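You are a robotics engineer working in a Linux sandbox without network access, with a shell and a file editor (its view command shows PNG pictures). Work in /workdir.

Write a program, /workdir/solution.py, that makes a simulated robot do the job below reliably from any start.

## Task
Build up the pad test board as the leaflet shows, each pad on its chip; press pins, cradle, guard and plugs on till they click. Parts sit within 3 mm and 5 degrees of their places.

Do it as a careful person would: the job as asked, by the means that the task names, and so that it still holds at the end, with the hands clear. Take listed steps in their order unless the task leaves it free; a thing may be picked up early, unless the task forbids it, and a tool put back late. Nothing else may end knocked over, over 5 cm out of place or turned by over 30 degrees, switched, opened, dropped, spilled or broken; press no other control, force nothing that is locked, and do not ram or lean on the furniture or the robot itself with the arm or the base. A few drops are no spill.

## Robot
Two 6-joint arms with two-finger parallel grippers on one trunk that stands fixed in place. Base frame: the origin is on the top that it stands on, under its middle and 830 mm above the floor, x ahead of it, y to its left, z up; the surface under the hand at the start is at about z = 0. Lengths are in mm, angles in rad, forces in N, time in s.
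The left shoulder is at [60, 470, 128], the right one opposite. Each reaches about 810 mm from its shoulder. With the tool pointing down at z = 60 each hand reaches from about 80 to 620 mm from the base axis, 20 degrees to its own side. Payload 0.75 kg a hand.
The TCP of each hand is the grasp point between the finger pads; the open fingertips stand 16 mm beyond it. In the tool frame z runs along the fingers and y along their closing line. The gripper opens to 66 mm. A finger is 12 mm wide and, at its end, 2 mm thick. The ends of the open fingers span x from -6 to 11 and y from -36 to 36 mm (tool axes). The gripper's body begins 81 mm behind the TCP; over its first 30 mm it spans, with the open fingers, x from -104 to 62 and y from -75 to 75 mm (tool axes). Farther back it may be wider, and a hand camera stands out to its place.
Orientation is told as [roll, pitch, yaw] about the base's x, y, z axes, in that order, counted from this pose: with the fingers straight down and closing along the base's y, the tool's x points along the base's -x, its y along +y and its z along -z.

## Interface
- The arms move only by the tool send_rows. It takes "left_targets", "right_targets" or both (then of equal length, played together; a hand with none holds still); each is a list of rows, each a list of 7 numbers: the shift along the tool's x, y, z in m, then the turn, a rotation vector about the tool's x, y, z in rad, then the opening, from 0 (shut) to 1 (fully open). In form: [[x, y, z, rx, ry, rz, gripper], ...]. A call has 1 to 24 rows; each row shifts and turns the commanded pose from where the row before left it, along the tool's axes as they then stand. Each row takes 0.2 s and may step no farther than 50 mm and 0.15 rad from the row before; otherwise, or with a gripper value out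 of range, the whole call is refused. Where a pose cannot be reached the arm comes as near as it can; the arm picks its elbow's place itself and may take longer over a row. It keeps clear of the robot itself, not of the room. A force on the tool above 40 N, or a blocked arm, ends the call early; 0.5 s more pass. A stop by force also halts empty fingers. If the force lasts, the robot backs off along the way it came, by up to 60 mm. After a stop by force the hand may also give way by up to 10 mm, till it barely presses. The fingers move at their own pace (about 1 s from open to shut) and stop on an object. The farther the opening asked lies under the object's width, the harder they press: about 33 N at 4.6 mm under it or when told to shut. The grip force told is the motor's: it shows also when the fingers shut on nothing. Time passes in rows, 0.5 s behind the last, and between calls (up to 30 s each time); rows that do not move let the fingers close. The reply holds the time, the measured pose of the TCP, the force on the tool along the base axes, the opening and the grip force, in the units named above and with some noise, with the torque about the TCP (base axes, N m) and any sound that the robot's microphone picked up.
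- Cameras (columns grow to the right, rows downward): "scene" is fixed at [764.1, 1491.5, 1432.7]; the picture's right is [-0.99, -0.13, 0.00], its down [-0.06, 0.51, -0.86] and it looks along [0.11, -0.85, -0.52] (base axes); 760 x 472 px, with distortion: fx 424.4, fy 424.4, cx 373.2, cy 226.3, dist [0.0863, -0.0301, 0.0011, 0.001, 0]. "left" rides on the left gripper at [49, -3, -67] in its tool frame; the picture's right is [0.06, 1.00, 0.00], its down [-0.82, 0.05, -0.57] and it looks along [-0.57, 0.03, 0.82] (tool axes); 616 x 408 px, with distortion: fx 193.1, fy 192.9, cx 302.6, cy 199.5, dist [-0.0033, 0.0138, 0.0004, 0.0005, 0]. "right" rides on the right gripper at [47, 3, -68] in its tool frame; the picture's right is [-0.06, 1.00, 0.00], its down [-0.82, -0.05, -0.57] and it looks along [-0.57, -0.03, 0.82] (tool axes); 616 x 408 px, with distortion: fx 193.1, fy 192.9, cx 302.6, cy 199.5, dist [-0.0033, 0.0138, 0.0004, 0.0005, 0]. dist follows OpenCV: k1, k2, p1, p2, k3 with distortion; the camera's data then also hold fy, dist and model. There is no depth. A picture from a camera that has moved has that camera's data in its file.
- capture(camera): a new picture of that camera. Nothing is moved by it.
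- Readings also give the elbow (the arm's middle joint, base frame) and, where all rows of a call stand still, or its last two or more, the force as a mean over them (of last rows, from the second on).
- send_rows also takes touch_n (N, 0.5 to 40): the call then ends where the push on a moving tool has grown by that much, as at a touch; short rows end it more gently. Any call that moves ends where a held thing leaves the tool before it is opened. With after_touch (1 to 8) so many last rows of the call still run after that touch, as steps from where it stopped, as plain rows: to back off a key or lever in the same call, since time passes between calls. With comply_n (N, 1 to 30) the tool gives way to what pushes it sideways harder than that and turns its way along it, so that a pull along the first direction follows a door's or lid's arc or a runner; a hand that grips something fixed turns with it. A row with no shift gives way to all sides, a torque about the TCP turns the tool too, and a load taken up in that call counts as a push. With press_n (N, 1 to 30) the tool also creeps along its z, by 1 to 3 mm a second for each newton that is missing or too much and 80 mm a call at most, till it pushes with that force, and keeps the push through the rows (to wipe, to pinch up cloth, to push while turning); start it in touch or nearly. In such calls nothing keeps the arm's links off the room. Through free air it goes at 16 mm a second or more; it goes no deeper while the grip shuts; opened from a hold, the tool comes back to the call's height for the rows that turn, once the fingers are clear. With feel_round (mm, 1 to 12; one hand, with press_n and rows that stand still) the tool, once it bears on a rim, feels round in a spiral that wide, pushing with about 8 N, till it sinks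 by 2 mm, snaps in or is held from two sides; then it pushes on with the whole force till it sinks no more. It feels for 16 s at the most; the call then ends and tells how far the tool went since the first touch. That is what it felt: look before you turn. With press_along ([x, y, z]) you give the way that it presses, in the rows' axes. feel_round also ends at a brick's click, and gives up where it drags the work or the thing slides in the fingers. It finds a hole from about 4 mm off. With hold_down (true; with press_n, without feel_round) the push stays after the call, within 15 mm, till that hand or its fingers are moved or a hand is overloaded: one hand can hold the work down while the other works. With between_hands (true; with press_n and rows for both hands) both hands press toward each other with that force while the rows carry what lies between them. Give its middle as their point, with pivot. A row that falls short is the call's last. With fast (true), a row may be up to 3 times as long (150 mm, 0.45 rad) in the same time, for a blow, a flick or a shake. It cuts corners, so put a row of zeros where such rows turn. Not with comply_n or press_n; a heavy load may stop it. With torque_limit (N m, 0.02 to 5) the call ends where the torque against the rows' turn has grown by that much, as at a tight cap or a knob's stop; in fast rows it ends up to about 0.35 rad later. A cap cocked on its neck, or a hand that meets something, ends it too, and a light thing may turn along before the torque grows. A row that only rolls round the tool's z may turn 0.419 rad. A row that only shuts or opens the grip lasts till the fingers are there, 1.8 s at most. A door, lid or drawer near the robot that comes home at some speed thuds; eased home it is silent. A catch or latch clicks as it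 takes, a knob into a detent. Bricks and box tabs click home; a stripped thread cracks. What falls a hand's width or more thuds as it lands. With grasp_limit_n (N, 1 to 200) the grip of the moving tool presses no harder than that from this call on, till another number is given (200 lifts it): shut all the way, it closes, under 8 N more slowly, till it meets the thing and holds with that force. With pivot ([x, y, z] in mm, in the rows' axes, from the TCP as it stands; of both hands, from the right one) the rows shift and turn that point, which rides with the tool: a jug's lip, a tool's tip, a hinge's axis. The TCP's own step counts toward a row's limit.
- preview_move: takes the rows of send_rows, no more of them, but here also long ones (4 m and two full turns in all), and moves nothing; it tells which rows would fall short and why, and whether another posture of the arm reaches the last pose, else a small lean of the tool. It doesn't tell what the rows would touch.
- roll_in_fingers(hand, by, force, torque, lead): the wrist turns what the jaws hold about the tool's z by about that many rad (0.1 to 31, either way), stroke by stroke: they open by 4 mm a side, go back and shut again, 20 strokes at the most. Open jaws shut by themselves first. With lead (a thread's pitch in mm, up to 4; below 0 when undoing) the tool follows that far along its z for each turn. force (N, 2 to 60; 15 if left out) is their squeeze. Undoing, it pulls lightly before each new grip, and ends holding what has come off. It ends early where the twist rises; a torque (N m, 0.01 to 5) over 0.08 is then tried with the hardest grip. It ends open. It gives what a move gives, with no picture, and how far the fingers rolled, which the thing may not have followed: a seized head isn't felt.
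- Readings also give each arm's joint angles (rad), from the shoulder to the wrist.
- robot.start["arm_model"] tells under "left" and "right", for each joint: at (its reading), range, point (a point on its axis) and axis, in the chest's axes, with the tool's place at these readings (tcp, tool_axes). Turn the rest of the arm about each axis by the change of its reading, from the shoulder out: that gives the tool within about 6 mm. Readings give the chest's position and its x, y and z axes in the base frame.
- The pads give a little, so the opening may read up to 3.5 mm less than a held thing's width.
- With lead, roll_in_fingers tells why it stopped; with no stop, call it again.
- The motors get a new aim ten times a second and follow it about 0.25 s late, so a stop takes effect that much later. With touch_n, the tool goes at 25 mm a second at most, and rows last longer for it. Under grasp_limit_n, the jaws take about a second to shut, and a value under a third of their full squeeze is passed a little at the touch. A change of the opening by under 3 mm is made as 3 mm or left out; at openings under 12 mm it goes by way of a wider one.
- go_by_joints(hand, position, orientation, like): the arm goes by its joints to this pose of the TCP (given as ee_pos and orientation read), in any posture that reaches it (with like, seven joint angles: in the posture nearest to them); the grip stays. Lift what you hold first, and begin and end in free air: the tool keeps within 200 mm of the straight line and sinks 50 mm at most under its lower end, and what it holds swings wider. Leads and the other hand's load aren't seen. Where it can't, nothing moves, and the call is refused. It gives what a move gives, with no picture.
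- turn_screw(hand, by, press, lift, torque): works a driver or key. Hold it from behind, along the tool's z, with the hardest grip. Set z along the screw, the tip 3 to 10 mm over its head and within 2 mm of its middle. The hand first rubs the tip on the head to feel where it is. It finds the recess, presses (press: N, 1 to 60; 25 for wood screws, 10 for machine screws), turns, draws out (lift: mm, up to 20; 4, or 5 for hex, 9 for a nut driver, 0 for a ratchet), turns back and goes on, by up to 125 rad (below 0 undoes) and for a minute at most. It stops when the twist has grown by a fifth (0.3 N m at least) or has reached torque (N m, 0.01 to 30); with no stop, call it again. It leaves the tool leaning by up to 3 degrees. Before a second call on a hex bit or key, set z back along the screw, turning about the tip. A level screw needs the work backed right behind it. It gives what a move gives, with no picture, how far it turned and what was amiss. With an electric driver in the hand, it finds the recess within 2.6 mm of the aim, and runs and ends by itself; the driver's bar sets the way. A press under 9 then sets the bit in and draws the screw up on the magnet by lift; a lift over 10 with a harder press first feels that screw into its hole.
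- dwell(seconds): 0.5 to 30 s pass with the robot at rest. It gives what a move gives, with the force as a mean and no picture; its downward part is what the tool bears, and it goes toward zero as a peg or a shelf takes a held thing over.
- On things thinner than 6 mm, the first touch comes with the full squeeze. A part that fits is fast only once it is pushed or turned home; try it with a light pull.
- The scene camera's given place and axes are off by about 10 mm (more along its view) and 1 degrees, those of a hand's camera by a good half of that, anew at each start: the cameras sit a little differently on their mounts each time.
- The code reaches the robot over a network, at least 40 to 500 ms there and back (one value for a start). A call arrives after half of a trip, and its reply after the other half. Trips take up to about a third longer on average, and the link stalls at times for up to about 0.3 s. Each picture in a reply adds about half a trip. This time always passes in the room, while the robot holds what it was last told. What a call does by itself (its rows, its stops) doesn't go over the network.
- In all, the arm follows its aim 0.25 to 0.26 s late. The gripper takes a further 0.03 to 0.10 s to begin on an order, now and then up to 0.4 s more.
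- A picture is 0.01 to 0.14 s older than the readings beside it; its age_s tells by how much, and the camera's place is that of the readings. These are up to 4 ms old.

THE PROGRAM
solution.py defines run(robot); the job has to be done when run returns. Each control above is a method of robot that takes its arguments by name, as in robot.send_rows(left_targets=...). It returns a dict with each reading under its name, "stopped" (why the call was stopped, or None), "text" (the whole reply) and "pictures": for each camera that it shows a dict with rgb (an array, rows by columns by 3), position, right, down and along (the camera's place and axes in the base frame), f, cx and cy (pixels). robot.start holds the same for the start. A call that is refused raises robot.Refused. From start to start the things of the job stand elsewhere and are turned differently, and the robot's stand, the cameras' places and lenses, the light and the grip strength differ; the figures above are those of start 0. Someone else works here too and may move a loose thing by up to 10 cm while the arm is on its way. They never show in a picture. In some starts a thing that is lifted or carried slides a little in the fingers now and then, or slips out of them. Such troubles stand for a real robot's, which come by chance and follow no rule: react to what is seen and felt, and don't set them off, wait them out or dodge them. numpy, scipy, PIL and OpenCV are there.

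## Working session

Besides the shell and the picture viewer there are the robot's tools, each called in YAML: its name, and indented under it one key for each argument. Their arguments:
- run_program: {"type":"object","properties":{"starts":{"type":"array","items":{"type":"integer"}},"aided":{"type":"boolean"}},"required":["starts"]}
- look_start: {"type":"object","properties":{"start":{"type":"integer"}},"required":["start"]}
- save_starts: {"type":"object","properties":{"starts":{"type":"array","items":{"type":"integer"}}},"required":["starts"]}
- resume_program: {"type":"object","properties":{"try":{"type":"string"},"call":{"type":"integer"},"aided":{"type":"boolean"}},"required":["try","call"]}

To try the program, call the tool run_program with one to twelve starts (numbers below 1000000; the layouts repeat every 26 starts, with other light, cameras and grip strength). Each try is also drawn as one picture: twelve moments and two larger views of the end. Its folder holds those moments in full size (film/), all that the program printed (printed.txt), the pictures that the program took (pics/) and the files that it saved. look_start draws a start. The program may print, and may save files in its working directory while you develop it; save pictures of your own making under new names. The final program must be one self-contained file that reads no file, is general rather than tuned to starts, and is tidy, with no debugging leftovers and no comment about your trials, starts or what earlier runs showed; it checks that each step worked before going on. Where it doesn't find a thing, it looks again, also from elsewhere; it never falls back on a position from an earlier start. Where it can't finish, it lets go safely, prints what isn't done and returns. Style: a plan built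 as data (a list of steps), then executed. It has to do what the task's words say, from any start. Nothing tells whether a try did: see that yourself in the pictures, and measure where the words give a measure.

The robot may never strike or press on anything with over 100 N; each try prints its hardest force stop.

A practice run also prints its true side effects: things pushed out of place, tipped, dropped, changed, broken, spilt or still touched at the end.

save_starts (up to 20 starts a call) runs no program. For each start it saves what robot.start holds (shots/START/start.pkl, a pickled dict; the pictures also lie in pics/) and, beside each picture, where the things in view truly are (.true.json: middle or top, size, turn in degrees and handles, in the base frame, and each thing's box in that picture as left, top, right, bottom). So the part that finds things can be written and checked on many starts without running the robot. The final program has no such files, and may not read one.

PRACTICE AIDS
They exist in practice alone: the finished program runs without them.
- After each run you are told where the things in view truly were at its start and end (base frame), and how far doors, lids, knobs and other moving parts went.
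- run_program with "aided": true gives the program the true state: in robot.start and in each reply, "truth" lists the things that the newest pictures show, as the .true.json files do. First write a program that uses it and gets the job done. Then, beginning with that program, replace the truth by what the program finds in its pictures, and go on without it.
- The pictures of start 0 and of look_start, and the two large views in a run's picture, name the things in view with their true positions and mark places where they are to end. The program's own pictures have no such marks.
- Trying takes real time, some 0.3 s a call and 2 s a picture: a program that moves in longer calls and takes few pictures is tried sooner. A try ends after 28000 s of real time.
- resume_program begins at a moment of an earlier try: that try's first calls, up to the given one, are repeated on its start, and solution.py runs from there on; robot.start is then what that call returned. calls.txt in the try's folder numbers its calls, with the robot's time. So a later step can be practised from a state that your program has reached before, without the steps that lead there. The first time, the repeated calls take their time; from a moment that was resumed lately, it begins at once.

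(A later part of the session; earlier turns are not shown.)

View /workdir/v/fin.png

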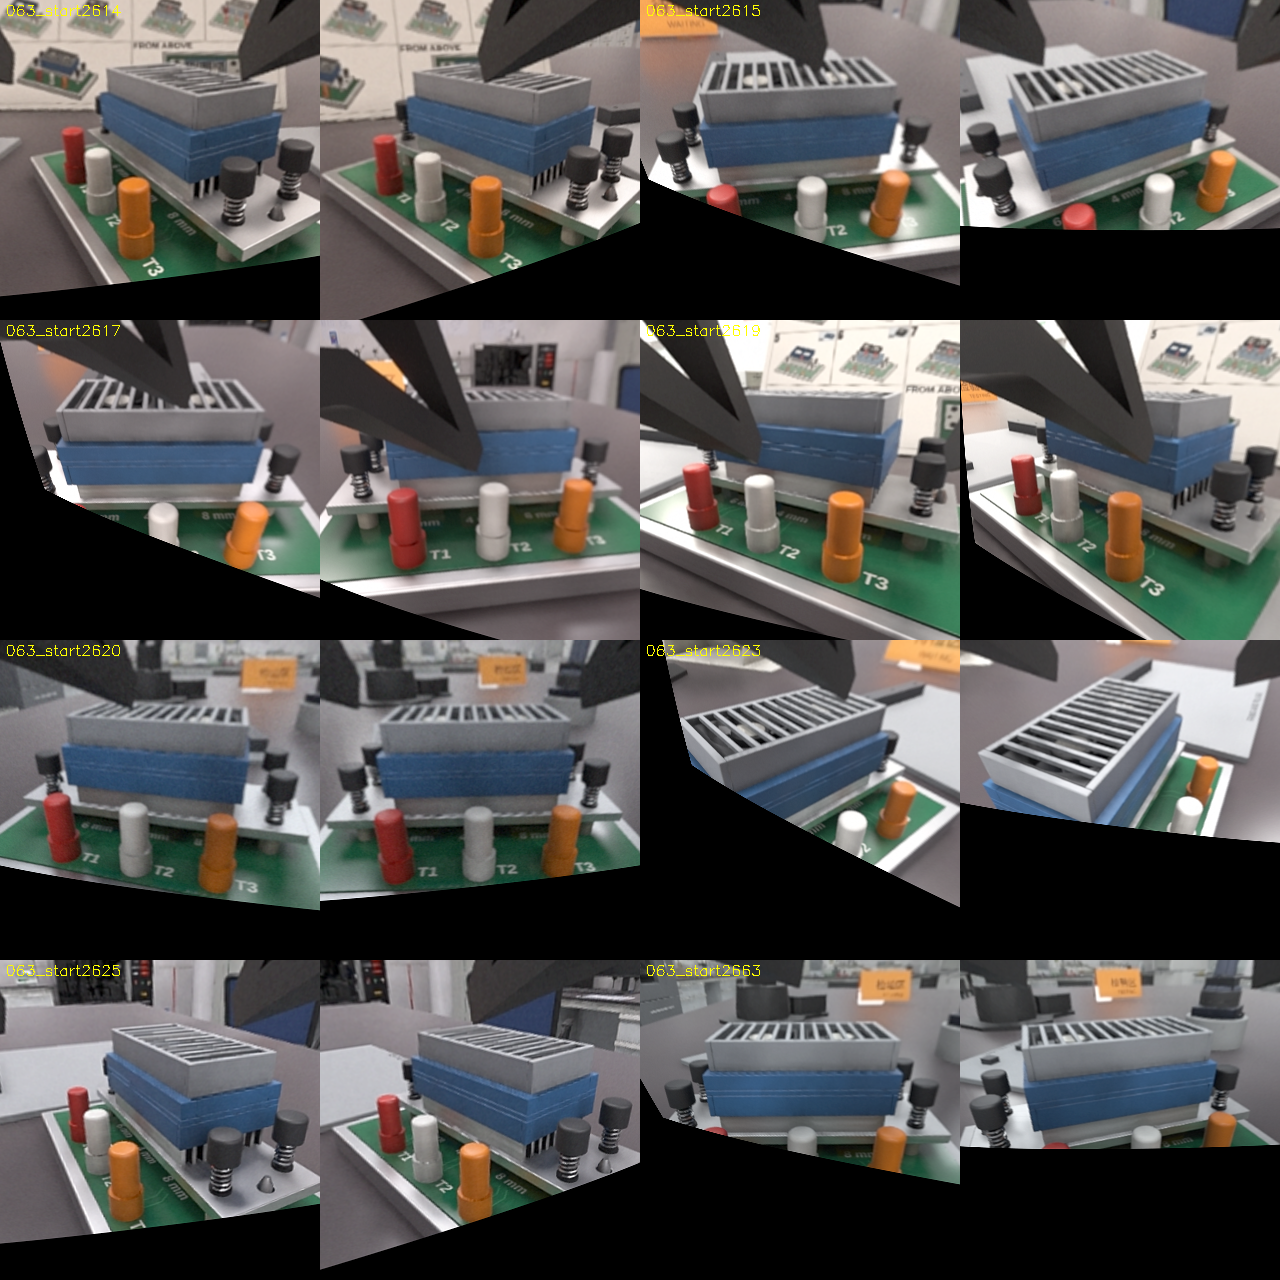

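```bash
cd /workdir && cp -r src old/src_1610 && wc -l src/* solution.py && cat build.sh && grep -n "pop\|snap\|==\|setback\|force" runs/063_start2623/printed.txt | tail -80
```

```text
    97 src/a_geom.py
    77 src/b_kin.py
   115 src/c_shape.py
   172 src/d_shot.py
   101 src/e_parts.py
   129 src/e_qkinds.py
   180 src/f_arm.py
    98 src/g_calib.py
   200 src/h_bench.py
   143 src/i_plan.py
    80 src/i_rods.py
   236 src/j_scene.py
   225 src/k_grasp.py
    66 src/l_moves.py
   194 src/m_survey.py
   125 src/n_stock.py
   400 src/o_mount.py
    78 src/z_plan.py
  2807 solution.py
  5523 total
#!/bin/sh
# build.sh            : final solution.py (lines marked #D stripped)
# build.sh d ["[(run,step,steps),...]"] : debug build; when resumed, goes on from the matching runs/<run>/state_<step>.pkl
cd /workdir
if [ "$1" = d ]; then
  { cat x/dbg0.py; echo "RESUME=${2:-None}; QUIET=${QUIET:-1}"; cat src/*.py x/dbg1.py $EXTRA; } > solution.py
else
  cat src/*.py | grep -v '#D$' > solution.py
fi
python -c "import ast;ast.parse(open('/workdir/solution.py').read())"
2:== [0] find the board, the trays and the leaflet call 0 t=0
4:== [1] make room for the arms call 137 t=281
12:== [2] find the parts call 198 t=446
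31:== [3] lay the blue pad on its chip call 345 t=752
48:== [4] lay the pink pad on its chip call 397 t=839
65:== [5] lay the yellow pad on its chip call 437 t=906
82:== [6] set the heat sink on the pads call 482 t=977
99:== [7] press the first pin in call 532 t=1060
115:  #593 TEXT left heard: snap
120:== [8] press the second pin in call 603 t=1165
134:  #659 TEXT left heard: snap
139:== [9] press the third pin in call 669 t=1267
160:  #752 TEXT left heard: snap
165:== [10] press the fourth pin in call 762 t=1423
179:  #815 TEXT right heard: snap
184:== [11] press the cradle on call 825 t=1529
198:  #871 TEXT left heard: snap
203:== [12] lay the first fan in call 881 t=1617
218:  #938 TEXT left heard: pop
222:== [13] lay the second fan in call 945 t=1707
240:== [14] press the guard on call 1006 t=1802
260:  #1106 TEXT left heard: snap, snap
265:== [15] press the red plug in call 1116 t=1980
298:  #1270 TEXT right heard: snap
303:== [16] press the white plug in call 1280 t=2224
324:  #1386 TEXT right heard: snap
329:== [17] press the orange plug in call 1396 t=2418
353:  #1494 STOPPED right stopped in row 2 (right hand): the force on the tool passed its limit at 40 N (the readings are from after the stop); the commanded pose is  [8.1 7 2.1]
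355:  #1505 STOPPED right stopped in row 2 (right hand): the force on the tool passed its limit at 40 N (the readings are from after the stop); the commanded pose is  [9.7 7.7 1.3]
357:  #1515 STOPPED right stopped in row 2 (right hand): the force on the tool passed its limit at 40 N (the readings are from after the stop); the commanded pose is  [5.8 5.1 0.7]
382:  #1606 TEXT right heard: snap
387:== [] lay down what is held call 1616 t=2772
389:== [18] put the leaflet back call 1617 t=2774
396:== [19] take the hands away call 1665 t=2889
```

```bash
cd /workdir && cat src/z_plan.py
```

```text
# ---------------------------------------------------------------- the plan

# A part's seat is in the board's frame; entry is how far above it the part meets its guides, clicks whether it
# has to be pressed home, host the part that it has to be lined up with.
Part = namedtuple("Part", "kind seat entry clicks host", defaults=[0, False, None])
Step = namedtuple("Step", "what action details", defaults=[()])


def mounting(what, *part):
    return Step(what, mount, [Part(*part)])


PLAN = [
    Step("find the board, the trays and the leaflet", get_bearings),
    Step("make room for the arms", set_leaflet_aside),
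    Step("find the parts", take_stock),
    mounting("lay the blue pad on its chip", BLUE_PAD, (-36, 12, 25.6)),
    mounting("lay the pink pad on its chip", PINK_PAD, (0, 12, 27.6)),
    mounting("lay the yellow pad on its chip", YELLOW_PAD, (36, 12, 23.6)),
    mounting("set the heat sink on the pads", SINK, (0, 12, 31.6), 12.4),
    mounting("press the first pin in", PIN, (-66, -6, 22.6), 15, True),
    mounting("press the second pin in", PIN, (66, 30, 22.6), 15, True),
    mounting("press the third pin in", PIN, (66, -6, 22.6), 15, True),
    mounting("press the fourth pin in", PIN, (-66, 30, 22.6), 15, True),
    mounting("press the cradle on", CRADLE, (0, 12, 49.6), 12, True),
    mounting("lay the first fan in", FAN, (-22, 12, 64.6), 8, False, CRADLE),
    mounting("lay the second fan in", FAN, (22, 12, 64.6), 8, False, CRADLE),
    mounting("press the guard on", GUARD, (0, 12, 72.6), 12, True, CRADLE),
    mounting("press the red plug in", RED_PLUG, (-40, -39, 21.7), 10, True),
    mounting("press the white plug in", WHITE_PLUG, (0, -39, 21.7), 10, True),
    mounting("press the orange plug in", ORANGE_PLUG, (40, -39, 21.7), 10, True),
]
TIDYING = [
    Step("put the leaflet back", put_leaflet_back),
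    Step("take the hands away", lambda scene: [park(scene, arm) for arm in scene.arms]),
]
ATTEMPTS = 10


def recover(scene):
    """After a setback: ease off, rise a little, look for what has been moved and lay down what a hand holds."""
    for arm in scene.arms:
        if arm.astray:
            arm.unwind(at_height(arm.link, lookout(arm, *LOOKOUTS[0]), 400))
        arm.relax()
        if arm.tool[2, 3] < 130:
            arm.follow(at_height(arm.link, np.tile(arm.q, (4, 1)), arm.tool[2, 3] + np.linspace(8, 32, 4)))
    if scene.unsure:
        find_furniture_again(scene)
    for arm in scene.arms:
        if arm.load:
            check_load(scene, arm)
            put_by(scene, arm)


def carry_out(scene, step):
    """Try a step until it has worked; False if it never did."""
    for attempt in range(ATTEMPTS):
        try:
            if attempt:
                recover(scene)
            step.action(scene, *step.details)
            return True
        except Exception as trouble:
            print(f"{step.what}: {trouble}")
            isinstance(trouble, Setback) or print(traceback.format_exc())  #D
    return False


def run(robot):
    scene = Scene([Arm(robot, name) for name in ("left", "right")])
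    undone = list(PLAN)
    while undone and carry_out(scene, undone[0]):
        undone.pop(0)
    undone += [step for step in [Step("lay down what is held", recover)] + TIDYING if not carry_out(scene, step)]
    print("not done: " + "; ".join(step.what for step in undone) if undone else "The board is built up.")
```

```bash
cd /workdir && sed -n 203,240p runs/063_start2623/printed.txt | cut -c1-260; sed -n 329,400p runs/063_start2623/printed.txt | cut -c1-260; grep -l "heard: pop\|, pop" runs/*/printed.txt; grep -h "heard:" runs/06*/printed.txt runs/05*/printed.txt | sed 's/.*heard: //' | sort | uniq -c
```

```text
== [12] lay the first fan in call 881 t=1617
  #883 move fan Move left 0.47 True
  #891 approach fan [0.63]
  #891 then Move 0.47 True
  #899 at -0.77 [0.54 -0.6 0.68] 8.01 52 [-7.9 4.6 -0.7]
  #900 shut 39.00
  #905 held 0.67 0.68 254 [1.48 -0.42 1.72 -1.48 0.67 -0.32] [1.38 -0.45 1.79 -1.66 0.85 -0.42]
  #905   taken  [1.27 -0.38 1.98 -1.48 0.67 -0.32]
  #908 held 0.66 0.66 508 [1.57 -0.48 1.66 -1.76 0.55 -0.36] [1.56 -0.54 1.66 -1.97 0.6 -0.46]
  #908   taken  [1.35 -0.44 1.93 -1.76 0.55 -0.36]
  #908 board 0.65 1372 [0.57 -0.26 -0.34 0.92 -0.08 0.02]
  #908 host 0.74 641 [-0.06 -0.35 -0.36 -0.65 -0.3 0.11]
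  #913 over [0.19 0.09 -0.23]
  #927 over [0.05 -0.47 0.69]
  #935 in [0 0] 0.63 [0.05 0.3 0.63]
  #938 TEXT left heard: pop
  #945 board 0.67 2012 [-0.58 1.05 0.74 0.19 0.02 -0.46]
  #945 mounted 0.68 1.00 551 [-1.35 0.4 0.98 0.04 2.42 0.46]
  #945 ok 51s cpu 2s 312MB
== [13] lay the second fan in call 945 t=1707
  #947 move fan Move left 0.93 True
  #955 approach fan [0.7]
  #955 then Move 0.89 True
  #963 at -0.09 [-0.32 -0.22 0.02] 12.63 52 [-7.5 -0.9 -0.9]
  #964 shut 38.90
  #970 held 0.69 0.70 260 [-0.62 0.16 -2.97 0.22 -0.76 -0.02] [-0.59 0.21 -3.07 0.39 -0.86 -0.04]
  #970   taken  [-0.59 0.14 -2.97 0.22 -0.76 -0.02]
  #973 held 0.64 0.64 520 [-0.58 0.05 -3.13 0.09 -0.71 0.03] [-0.56 -0.03 -3.23 -0.11 -0.75 0.03]
  #973   taken  [-0.55 0.05 -3.13 0.09 -0.71 0.03]
  #973 board 0.69 1202 [0.01 0.04 -0.55 -0.34 -0.17 -0.05]
  #973 host 0.69 465 [-0.04 -0.36 0.14 -0.24 0.15 0.37]
  #979 over [-0.26 0.41 0.72]
  #991 over [-0.11 -0.07 -0.64]
  #996 in [0 0] 2.13 [0.46 0.03 2.13]
  #1006 board 0.67 2180 [0.09 0.3 -0.43 0.34 0.2 -0.17]
  #1006 mounted 0.66 1.00 514 [0.26 0.38 1.06 0.5 -2.11 0.1]
  #1006 ok 55s cpu 2s 312MB
== [14] press the guard on call 1006 t=1802
== [17] press the orange plug in call 1396 t=2418
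  #1398 move orange plug Move left 4.84 False
  #1406 approach orange plug [0.53 0.01]
  #1406 then Move 4.76 False
  #1413 at -0.51 [0.57 -0.27 0.58] 6.70 24.60 [1.5 -1.5 4.9]
  #1414 shut 11.50
  #1426 move orange plug Move right 3.21 True
  #1434 approach orange plug [0.5]
  #1434 then Move 3.64 True
  #1442 at 0.65 [0.59 0.4 -0.34] 40.66 24.60 [2.8 13 1.5]
  #1443 shut 11.50
  #1449 held 0.91 0.91 116 [3.11 0.08 -2.37 0.13 6.94 -0] [3.13 0.08 -2.39 0.13 7.08 0]
  #1449   taken  [0.89 0.11 -1.31 0.13 6.94 -0]
  #1452 held 0.91 0.91 230 [3.19 0.08 -2.37 0.22 7.1 -0] [3.25 0.1 -2.39 0.29 7.19 -0.01]
  #1452   taken  [0.95 0.12 -1.3 0.22 7.1 -0]
  #1452 board 0.59 740 [-0.2 -0.65 -0.6 -1.97 0.03 -0.52]
  #1456 held 0.77 0.77 113 [2.81 0.14 -2.35 0.14 6.82 -0] [2.76 0.19 -2.37 0.31 7.12 -0.01]
  #1456   taken  [0.71 0.16 -1.35 0.14 6.82 -0]
  #1459 held 0.76 0.76 228 [2.7 0.14 -2.37 0.12 7.15 -0] [2.67 0.14 -2.37 0.12 7.26 0]
  #1459   taken  [0.64 0.15 -1.38 0.12 7.15 -0]
  #1459 board 0.58 898 [-0.03 -0.41 -0.34 0.05 0.2 0.21]
  #1464 over [-0.01 -0.23 -0.09]
  #1473 over [0.16 -0.29 0.18]
  #1483 in [0 0] 0.50 [-0.62 0.61 0.5]
  #1494 STOPPED right stopped in row 2 (right hand): the force on the tool passed its limit at 40 N (the readings are from after the stop); the commanded pose is  [8.1 7 2.1]
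  #1494 pushed 0.55 0 [8.1 7 2.1] [-0.46 1.05 0.55]
  #1505 STOPPED right stopped in row 2 (right hand): the force on the tool passed its limit at 40 N (the readings are from after the stop); the commanded pose is  [9.7 7.7 1.3]
  #1505 pushed 0.49 0 [9.7 7.7 1.3] [-0.36 0.92 0.49]
  #1515 STOPPED right stopped in row 2 (right hand): the force on the tool passed its limit at 40 N (the readings are from after the stop); the commanded pose is  [5.8 5.1 0.7]
  #1515 pushed 0.55 0 [5.8 5.1 0.7] [-0.58 0.9 0.55]
  #1524 board 0.61 868 [0.23 1.7 0.45 1.34 -0.02 0.4]
  #1524 mounted 0.63 0.37 31 [0.42 -0.08 0.45 -0.05 0.02 0]
press the orange plug in: the orange plug doesn't sit right
  #1526 move orange plug Move right 4.30 True
  #1534 approach orange plug [0.3 0.17 0.16 0.13]
  #1541 approach orange plug [0.46 0.18 0.18 0.13]
  #1541   refit 0.60 [-0.6 0.08 1.39]
  #1543 then Move 3.27 True
  #1559 at 4.48 [-3.73 0.02 -2.59] 45.75 24.60 [-10 -11 -1.7]
  #1560 shut 11.40
  #1565 held 0.53 0.63 127 [-4.81 0.14 -1.9 -0.02 15 -0] [-1.28 -0.04 -2.84 0.03 17 0]
  #1565   taken  [-3.38 0.1 -2.87 -0.02 15 -0]
  #1568 held 0.75 0.75 230 [1.47 -0.14 -0.92 -0.17 1.94 -0] [1.52 -0.14 -0.94 -0.16 1.99 -0]
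  #1568   taken  [0.4 -0.09 -0.26 -0.17 1.94 -0]
  #1568 board 0.60 889 [0.27 -0.81 -0.04 -0.35 -0.21 -0.36]
  #1572 held 0.89 0.90 115 [1.71 -0.13 -0.88 -0.09 0.93 0] [1.75 -0.12 -0.93 -0.08 0.89 -0]
  #1572   taken  [0.5 -0.08 -0.13 -0.09 0.93 0]
  #1575 held 0.86 0.86 230 [1.9 -0.13 -1.2 -0.1 1.94 -0] [1.93 -0.12 -1.22 -0.09 1.96 -0]
  #1575   taken  [0.53 -0.07 -0.34 -0.1 1.94 -0]
  #1575 board 0.55 888 [-1.01 -0.63 0.28 0.19 0.07 -0.03]
  #1584 over [0.53 -0.15 0.52]
  #1593 over [0.14 -0.07 -0.29]
  #1600 in [0 0] 0.86 [0.35 1.45 0.86]
  #1606 TEXT right heard: snap
  #1606 pushed -0.18 1 [15 17 18] [-0.46 0.97 -0.18]
  #1616 board 0.65 1254 [1.16 0.56 -0.55 -0.16 -0.1 -0.03]
  #1616 mounted 0.61 0.69 266 [-1.42 0.64 -0.24 0.09 2.28 0]
  #1616 ok 223s cpu 14s 312MB
== [] lay down what is held call 1616 t=2772
  #1617 ok 1s cpu 0s 312MB
== [18] put the leaflet back call 1617 t=2774
  #1630 leaflet 0.66 542 [-2.26 -6.77 0 0.01 -0.01 0.24]
  #1630 way 25.00 [31 267 130] [-0.98 -0.81 2.23 -0.15 1.23 1.87]
  #1636 gripped 2.60 [-1 -0.8 -0.4]
  #1651 set 2.60 [-1.5 -0.8 -6.8] [-0.16 -0.72 -1.87]
  #1663 leaflet 0.57 673 [-2.76 3.66 -0.01 -0.02 0 0.02]
  #1665 ok 45s cpu 1s 312MB
== [19] take the hands away call 1665 t=2889
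  #1665 ok 0s cpu 0s 312MB
The board is built up.
--------------------------------------------------------------------------------------------------------------------------------------------------------------------------------------------------------------------------------------------------------------------
runs/063_start2623/printed.txt
      1 pop
    251 snap
      1 snap, snap
```

```bash
cd /workdir && cat src/o_mount.py
```

```text
# ---------------------------------------------------------------- picking up and setting down

def lose(scene, thing, reason):
    scene.things = [each for each in scene.things if each is not thing]
    scene.last_seen = thing.centre
    raise Setback(f"the {thing.kind.name} {reason}")


def spot_again(scene, shots, thing):
    """The merit and the pose of what the pictures show of a part near its last place."""
    kind = thing.kind
    found = [each for each in scene.recognise(shots, kind, thing.centre, 15, [thing])
             if not scene.taken(kind, each[1], [thing])] or [(0.0, thing.pose)]
    keep(shots, kind, found[0][1])  #D
    note("approach", kind.name, np.array([each[0] for each in found]))  #D
    near = [each for each in found if each[0] >= 0.7 * found[0][0]]
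    return min(near, key=lambda each: norm(apply(each[1], kind.head) - apply(thing.pose, kind.head)))


def approach(scene, thing, move):
    """Bring the open hand to just before a grasp, and look whether the part is there."""
    arm, kind = move.arm, thing.kind
    make_way(scene, arm)
    grasp = arm.link.forward(move.pick)
    back = 35 + max(kind.size) / 4
    for up, behind in ((10, back), (30, back), (50, back), (50, 20), (60, 0), (35, 0)):
        q, reach = arm.link.solve(shift(z=up) @ grasp @ shift(z=-behind))
        if within_reach(q, reach) and scene.room(arm, q, OPEN).min() > 4:
            break
    open_hand(arm)
    go(scene, arm, q)
    shots = look_aside(scene, arm)
    arm.follow([q])
    shots.append(arm.look())
    scene.unsure |= not scene.see_trays(shots)
    merit, where = spot_again(scene, shots, thing)
    if merit < LIKELY + 0.08 * kind.round and (steep := look_closely(scene, arm, kind, thing.centre)):
        merit, where = max((merit, where), spot_again(scene, steep, thing), key=lambda pair: pair[0])
        fit = scene.fit_part(shots, kind, where)
        note("  refit", fit.score, apply(fit.pose, kind.head) - apply(where, kind.head))  #D
        where = fit.pose if fit.score > 0.5 else where
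        go(scene, arm, q)
    if merit < 0.75 * LIKELY * scene.rigour:
        lose(scene, thing, "isn't where it was")
    thing.pose = where
    check_truth(thing)  #D


def prepare(scene, things, seat):
    """Go up to whichever of the things is easiest to bring to the seat; gives it and what to do with it."""
    for arm in scene.arms:
        park(scene, arm)
    options = []
    for thing in sorted(things, key=lambda each: min(square_picks(scene, arm, each, each.pose).costs.min() for arm in scene.arms)):
        options.append((thing, choose_move(scene, thing, seat, limit=min((move.cost for _, move in options), default=np.inf))))
    thing, move = min(options, key=lambda pair: pair[1].cost)
    for _ in range(3):
        note("move", thing.kind.name, type(move).__name__, move.arm.name, move.cost, move.goal is seat)  #D
        if np.isinf(move.cost):
            scene.snags = []
            lose(scene, thing, "can't be grasped")
        approach(scene, thing, move)
        planned, move = move, choose_move(scene, thing, seat, move)
        if move.cost < planned.cost + 2 * DETOUR and np.abs(move.pick - planned.pick).max() < 0.55:
            note("then", type(move).__name__, move.cost, move.goal is seat)  #D
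            return thing, move
        if move.cost > planned.cost + 2 * DETOUR:
            move = choose_move(scene, thing, seat)
    raise Setback(f"the {thing.kind.name} doesn't show clearly")


def come_down(scene, thing, arm, q, opening):
    """Set the fingers down at a posture beside a part; gives the tool's pose there."""
    target = arm.link.forward(q)
    arm.grip(opening)
    arm.line(shift(z=min(thing.kind.size[2], 30) / 2 + 20) @ target, 10)
    arm.settle(target, FINGERTIP, across=0.8, tries=14)
    arm.relax()
    left = arm.error(target, FINGERTIP)[2]
    note("at", left, apply(inverse(target) @ arm.tool, FINGERTIP) - FINGERTIP, np.arccos(-target[2, 2]) / DEG, opening, arm.force)  #D
    if left > 5.5 + scene.wariness(apply(target, FINGERTIP)):
        back_off(scene, arm, q)
        raise Setback(f"the fingers catch on something beside the {thing.kind.name}")
    return target


def back_off(scene, arm, q):
    """Rise from a grasp that has failed, and prefer other ways from now on."""
    arm.failures.append(q)
    scene.snags.append(apply(arm.link.forward(q), FINGERTIP))
    arm.line(shift(z=40) @ arm.tool, 10)


def nudge(scene, thing, push):
    """Push a part along with shut fingers."""
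    arm = push.arm
    start = come_down(scene, thing, arm, push.pick, 0)
    for target in between(start, shift(*push.way) @ start, 6):
        if not arm.creep(target, FINGERTIP, 8, 0.6, 0) or norm(arm.error(target, FINGERTIP)) > 14:
            break
    note("nudged", arm.error(shift(*push.way) @ start, FINGERTIP), arm.force)  #D
    arm.line(shift(*-4 * unit(push.way[:2]), 40) @ arm.tool, 8)
    thing.pose = push.goal


def take(scene, thing, move, seat):
    arm, kind = move.arm, thing.kind
    grasp = come_down(scene, thing, arm, move.pick, move.opening)
    arm.grip(0, grasp_limit_n=kind.squeeze)
    note("shut", arm.opening)  #D
    least, most = kind.width - 4, kind.width + 1.1
    if move.goal is not seat:
        least, most = 1.5 if kind.round else least, most + 2
    if not least < arm.opening < most:
        arm.grip(max(move.opening, arm.opening + 4))
        scene.misses.append(apply(thing.pose, kind.head))
        back_off(scene, arm, move.pick)
        lose(scene, thing, "isn't between the fingers")
    scene.things.remove(thing)
    scene.handled[kind] = inverse(scene.board.pose) @ seat
    arm.load = Thing(kind, shift(*(inverse(arm.tool) @ grasp)[:3, 3] * (1, 0, 1)) @ inverse(move.hold))
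    arm.load.seat, arm.load.girth = arm.load.pose, arm.opening
    arm.line(shift(z=20) @ grasp, 5)
    if not arm.has_load:
        back_off(scene, arm, move.pick)
    check_load(scene, arm)


def check_load(scene, arm):
    """Make sure that the hand still has its part."""
    load = arm.load
    if not arm.has_load:
        arm.load, scene.last_seen = None, apply(arm.tool, FINGERTIP)
        raise Setback(f"the {load.kind.name} slipped out of the fingers")


def see_load(scene, arm, shots):
    """See how the part lies in the fingers: as it was grasped, unless it has clearly slid."""
    check_load(scene, arm)
    load, kind, views = arm.load, arm.load.kind, [shot.seen_in(shot.tool) for shot in shots]
    near, far = ((spread((2.5, 0.12, 1.5), (0.2, 4, 0.01)), spread((3, 0.12, 4), (0.2, 8, 0.01))) if kind.round else
                 (spread((0.8, 0.3, 0.8), (0.6, 0.4, 0.7)), spread((2.5, 0.3, 5), (1, 3, 1))))
    fit = best_fit(views, kind, [load.seat], near, scene.rng, 2, 6)
    guesses = [load.pose] + [load.seat @ shift(z=-drop) for drop in range(-5 * kind.round, min(kind.size), 5)]
    slid = best_fit(views, kind, guesses, far, scene.rng, 2, 20, max(fit.score, 0.6))
    note("held", fit.score, slid.score, fit.count, to_twist(inverse(load.seat) @ fit.pose) / spread(1, 1), to_twist(inverse(load.seat) @ slid.pose) / spread(1, 1))  #D
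    fit = slid if slid.score > fit.score + (0.15 if kind.size[2] > 10 else 0.3) else fit
    keep(views, load.kind, fit.pose, load.seat)  #D
    load.shows = fit.score > (0.4 if kind.round else 0.3)
    if load.shows:
        load.pose = weigh_depth(arm, fit.pose)
        note("  taken", "SLID" * (fit is slid), to_twist(inverse(load.seat) @ load.pose) / spread(1, 1))  #D


def weigh_depth(arm, seen):
    """The camera tells poorly how far off a small part is: weigh that against the grasp, which counts the less
    the more the two disagree."""
    kind, back = arm.load.kind, inverse(seen)
    point = np.zeros(3) if kind.round else kind.head
    line, slide = unit(apply(back, arm.lens[:3, 3]) - point), point - apply(back @ arm.load.seat, point)
    doubt = np.diag(np.square((0.8, 0.3, 1.5) if kind.round else (0.7, 0.3, 3)))
    blur = 0.02 * np.eye(3) + np.outer(line, line) * np.square(min(800 / kind.width ** 2, 1.4))
    doubt *= max(slide @ np.linalg.solve(doubt + blur, slide) / 4, 1) ** kind.round
    return seen @ shift(*doubt @ np.linalg.solve(doubt + blur, slide) - slide)


def leaving(scene, arm, where, slack, near=None):
    """The best way for the hand to leave its part at a pose, or at one that is as good."""
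    load, arm.load = arm.load, None
    best = hold_costs(scene, arm, load.kind, where, [inverse(load.pose)], load.girth + 6, (), slack, near)
    arm.load = load
    return best.costs[0], arm.link.forward(best.postures[0]) @ load.pose


def placing(scene, arm, where, near=None):
    cost, where = leaving(scene, arm, where, 4, near)
    if np.isinf(cost):
        raise Setback(f"the {arm.load.kind.name} is held awkwardly")
    return where


def release(scene, arm, where):
    """Let go of the part, which now lies at this pose, and draw the hand up and back."""
    thing = Thing(arm.load.kind, where)
    arm.relax()
    arm.grip(arm.opening + 7, grasp_limit_n=200)
    arm.load = None
    scene.things.append(thing)
    arm.line(shift(z=22) @ arm.tool, 5)
    return thing


def set_down(scene, arm, spot):
    """Lay down what the hand holds at a free spot."""
    spot = placing(scene, arm, spot)
    target = spot @ inverse(arm.load.pose)
    go(scene, arm, arm.link.solve(shift(z=15) @ target)[0])
    check_load(scene, arm)
    arm.settle(shift(z=4) @ target, FINGERTIP, across=2, tries=3)
    arm.lower(target, FINGERTIP, 9, -1)
    check_load(scene, arm)
    release(scene, arm, spot)


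def put_by(scene, arm):
    """Lay down what the hand holds at the best free spot, if need be just as it hangs."""
    kind = arm.load.kind
    hanging = pose(DOWNWARD) @ arm.load.pose
    hanging = shift(*-apply(hanging, kind.middle)[:2], -min(apply(hanging, kind.skin)[:, 2].min(), -FINGERTIP[2])) @ hanging
    for attitude in (kind.rests[0], hanging):
        spots = [spot @ inverse(kind.rests[0]) @ attitude for spot in free_spots(scene, arm.load)[:80]]
        costs = [leaving(scene, arm, spot, 2)[0] + norm(spot[:3, 3] - scene.board.centre) / 200 for spot in spots]
        if np.isfinite(costs).any():
            return set_down(scene, arm, spots[np.argmin(costs)])
    raise Setback(f"there is no free spot for the {kind.name}")


# ---------------------------------------------------------------- mounting parts

# Where to try a part when it doesn't go in, in mm along and across the camera's view from where its place seems to be.
TRIALS = sorted(((1.4 * along + 0.7 * (across % 2), 1.2 * across) for along in range(-4, 5) for across in range(-2, 3)),
                key=lambda offset: np.hypot(offset[0] / 1.6, offset[1]))[:17]


def see_board(scene, arm, shots):
    """Note where the pictures put the board with all that is mounted on it; True if they show it."""
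    for shot in scene.screen(shots, scene.board, *scene.mounted):
        shot.blockers += [(arm.load.kind.shape, shot.tool @ arm.load.pose)] if arm.load else []
    fit = best_fit(shots, scene.assembly, [scene.board.pose], spread(2, 0.6), scene.rng, 2, 8, 0.55)
    note("board", fit.score, fit.count, to_twist(inverse(scene.board.pose) @ fit.pose) / spread(1, 1))  #D
    if fit.score > 0.42 and fit.count > 60:
        scene.place_board(fit.pose)
    return fit.score > 0.42


def see_seat(scene, arm, part, seat, shots):
    """The pose of a seat, given in the board's frame, by the pictures."""
    if not see_board(scene, arm, shots):
        scene.unsure = True
        raise Setback("the board isn't where it was")
    for host in scene.of(part.host):
        fit = fit_shape(shots, host.kind.shape, host.pose, spread(0.6, 0.4), (2.5, 2, 1.5))
        note("host", fit.score, fit.count, to_twist(inverse(host.pose) @ fit.pose) / spread(1, 1))  #D
        return fit.pose @ inverse(host.seat) @ seat
    return scene.board.pose @ seat


def level_axes(tool):
    """Level axes ahead of the hand's camera and along the fingers' closing line, and the upright one."""
    across = unit(tool[:3, 1] * (1, 1, 0))
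    return np.c_[np.cross(across, UP), across, UP]


def seat_for(scene, part, where):
    """The part's seat in the board's frame, turned as nearly like that pose as it may be."""
    yaw = heading(inverse(scene.board.pose) @ where)
    return flat(*part.seat, yaw if part.kind.round else np.round(yaw / (np.pi / 2)) * np.pi / 2)


def hover_over(scene, arm, part):
    """Bring the held part over its seat and see how both lie; gives the pose that the part is to take."""
    def hover():
        return arm.link.solve(shift(z=part.entry + 18) @ place @ inverse(arm.load.pose))[0]

    place = placing(scene, arm, scene.board.pose @ shift(*part.seat))
    for _ in range(3):
        go(scene, arm, at_height(arm.link, hover(), arm.link.forward(hover())[2, 3] + 20))
        shots = look_aside(scene, arm, 30 + part.kind.width / 2) or [arm.look()]
        see_load(scene, arm, shots)
        place = placing(scene, arm, place, hover())
        go(scene, arm, hover())
        shots.append(arm.look())
        see_load(scene, arm, shots)
        place = placing(scene, arm, see_seat(scene, arm, part, seat_for(scene, part, place), shots), arm.q)
        if np.abs(hover() - arm.q).max() < 0.3:
            return place
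    raise Setback(f"the {part.kind.name} is held awkwardly")


def line_up(scene, arm, part, place, above, across):
    """Hold the part still, that far above its guides and within across mm of its line."""
    start, point = shift(z=part.entry + above) @ place @ inverse(arm.load.pose), arm.load.pose[:3, 3]
    arm.settle(start, point, part.kind.size[0] / 2, across, 14)
    note("over", arm.error(start, point))  #D
    check_load(scene, arm)
    if norm(arm.error(start, point)[:2]) > 2.5 or arm.error(start, point)[2] > 5:
        raise Setback(f"the {part.kind.name} can't be held over its place")


def guide_in(scene, arm, part, place, offsets):
    """Try the part at these offsets from its place; gives where it went in, or None."""
    for offset in offsets:
        trial = shift(*level_axes(arm.tool)[:, :2] @ offset) @ place
        line_up(scene, arm, part, trial, 5, 1)
        line_up(scene, arm, part, trial, 1.3, 0.35)
        target, point = trial @ inverse(arm.load.pose), arm.load.pose[:3, 3]
        left = part.entry and arm.lower(target, point, 11, -0.5, part.kind.size[0] / 2)
        note("in", np.array(offset), left, arm.error(target, point))  #D
        if not part.entry or left < part.entry - 3.5:
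            return trial
        arm.relax()
        check_load(scene, arm)
        arm.line(shift(z=part.entry + 9) @ target, 5)


def push_home(arm, part, target, point):
    """Push down firmly till the part clicks; gives the height that is left."""
    clicks = arm.clicks
    for _ in range(3):
        left = arm.lower(target, point, 37, -6, part.kind.size[0] / 2, 1.0)
        note("pushed", left, arm.clicks - clicks, arm.force, arm.error(target, point))  #D
        arm.relax()
        if arm.clicks > clicks:
            break
    return left


def put_in(scene, arm, part):
    """Bring the held part over its seat, guide it in, push it home if it is to click, and let go."""
    clicks = arm.clicks
    for offsets in (TRIALS[:1], TRIALS[:3], TRIALS[:7], TRIALS):
        if (place := guide_in(scene, arm, part, hover_over(scene, arm, part), offsets)) is not None:
            if part.clicks and arm.clicks == clicks:
                push_home(arm, part, place @ inverse(arm.load.pose), arm.load.pose[:3, 3])
            return release(scene, arm, place)
        if len(offsets) > 1 and not arm.load.shows:
            break
    raise Setback(f"the {part.kind.name} doesn't go in")


def press_on(scene, arm, part, thing):
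    """Press a part that stands in its guides home with the fingertips; gives the height that is left."""
    kind, holds = thing.kind, presses(thing.kind.size[2])
    home = flat(*thing.pose[:2, 3], apply(scene.board.pose, part.seat)[2], heading(thing.pose))
    opening = 0 if kind.round else kind.width - 10
    picks = hold_costs(scene, arm, kind, home, [hold.pose for hold in holds], opening, [thing], 4)
    move = cheapest(arm, picks, [hold.cost for hold in holds], home)
    if np.isinf(move.cost):
        return np.inf
    target = arm.link.forward(move.pick)
    go(scene, arm, arm.link.solve(shift(z=part.entry + 22) @ target)[0])
    arm.grip(opening)
    arm.settle(shift(z=part.entry + 2) @ target, FINGERTIP, across=0.8)
    arm.lower(target, FINGERTIP, 11, 2)
    left = push_home(arm, part, target, FINGERTIP)
    arm.line(shift(z=35) @ arm.tool, 8)
    return left


def see_mounted(scene, arm, part, thing):
    """Draw the hand back and see how the part lies; gives how far it is off its seat, sideways (mm) and in all
    as a share of what may be."""
    for step in (shift(z=25) @ arm.tool @ shift(z=-25), shift(z=25) @ arm.tool):
        q, reach = arm.link.solve(step)
        if within_reach(q, reach) and scene.room(arm, q, OPEN).min() > 3:
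            arm.follow([q])
            break
    arm.grip(OPEN)
    shots, seat = [arm.look()] + look_aside(scene, arm), seat_for(scene, part, thing.pose)
    scene.unsure |= not see_board(scene, arm, shots)
    seat, raised = scene.board.pose @ seat, 1.5 if part.entry else 0.05
    sigma = spread((1.5, 1.5, raised), (raised, raised, 0.01 if thing.kind.round else 2))
    fit = best_fit(scene.screen(shots, thing), thing.kind, [seat], sigma, scene.rng, 3, 10, 0.6)
    keep(shots, thing.kind, fit.pose)  #D
    note("mounted", fit.score, likeness(shots, thing.kind, fit.pose), fit.count, to_twist(inverse(seat) @ fit.pose) / spread(1, 1))  #D
    if fit.score * likeness(shots, thing.kind, fit.pose) < 0.3:
        return np.inf, np.inf
    thing.pose, error = fit.pose, to_twist(inverse(seat) @ fit.pose)
    return norm(error[:2]), max(norm(error[:2]) / 2.2, np.abs(error / spread(2.5, (5, 5, 3.5))).max())


def fetch(scene, part):
    """Get a part into a hand so that it can be mounted, if need be by way of another spot; gives the arm."""
    for _ in range(5):
        seat = scene.board.pose @ shift(*part.seat)
        thing, move = prepare(scene, find(scene, part.kind), seat)
        if isinstance(move, Push):
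            nudge(scene, thing, move)
            continue
        take(scene, thing, move, seat)
        if move.goal is seat:
            return move.arm
        set_down(scene, move.arm, move.goal)
    raise Setback(f"the {part.kind.name} can't be brought to its place")


def mount(scene, part):
    """Fetch a part, mount it on the board and make sure that it sits there."""
    arm = fetch(scene, part)
    clicks = arm.clicks
    thing = put_in(scene, arm, part)
    sideways, misfit = see_mounted(scene, arm, part, thing)
    seated = misfit < 1
    if part.clicks and arm.clicks == clicks:
        seated = sideways < 3.5 and press_on(scene, arm, part, thing) < 1 and sideways < 2
    if not seated and arm.clicks == clicks:
        raise Setback(f"the {part.kind.name} doesn't sit right")
    scene.add_mounted(thing, shift(*part.seat))
```

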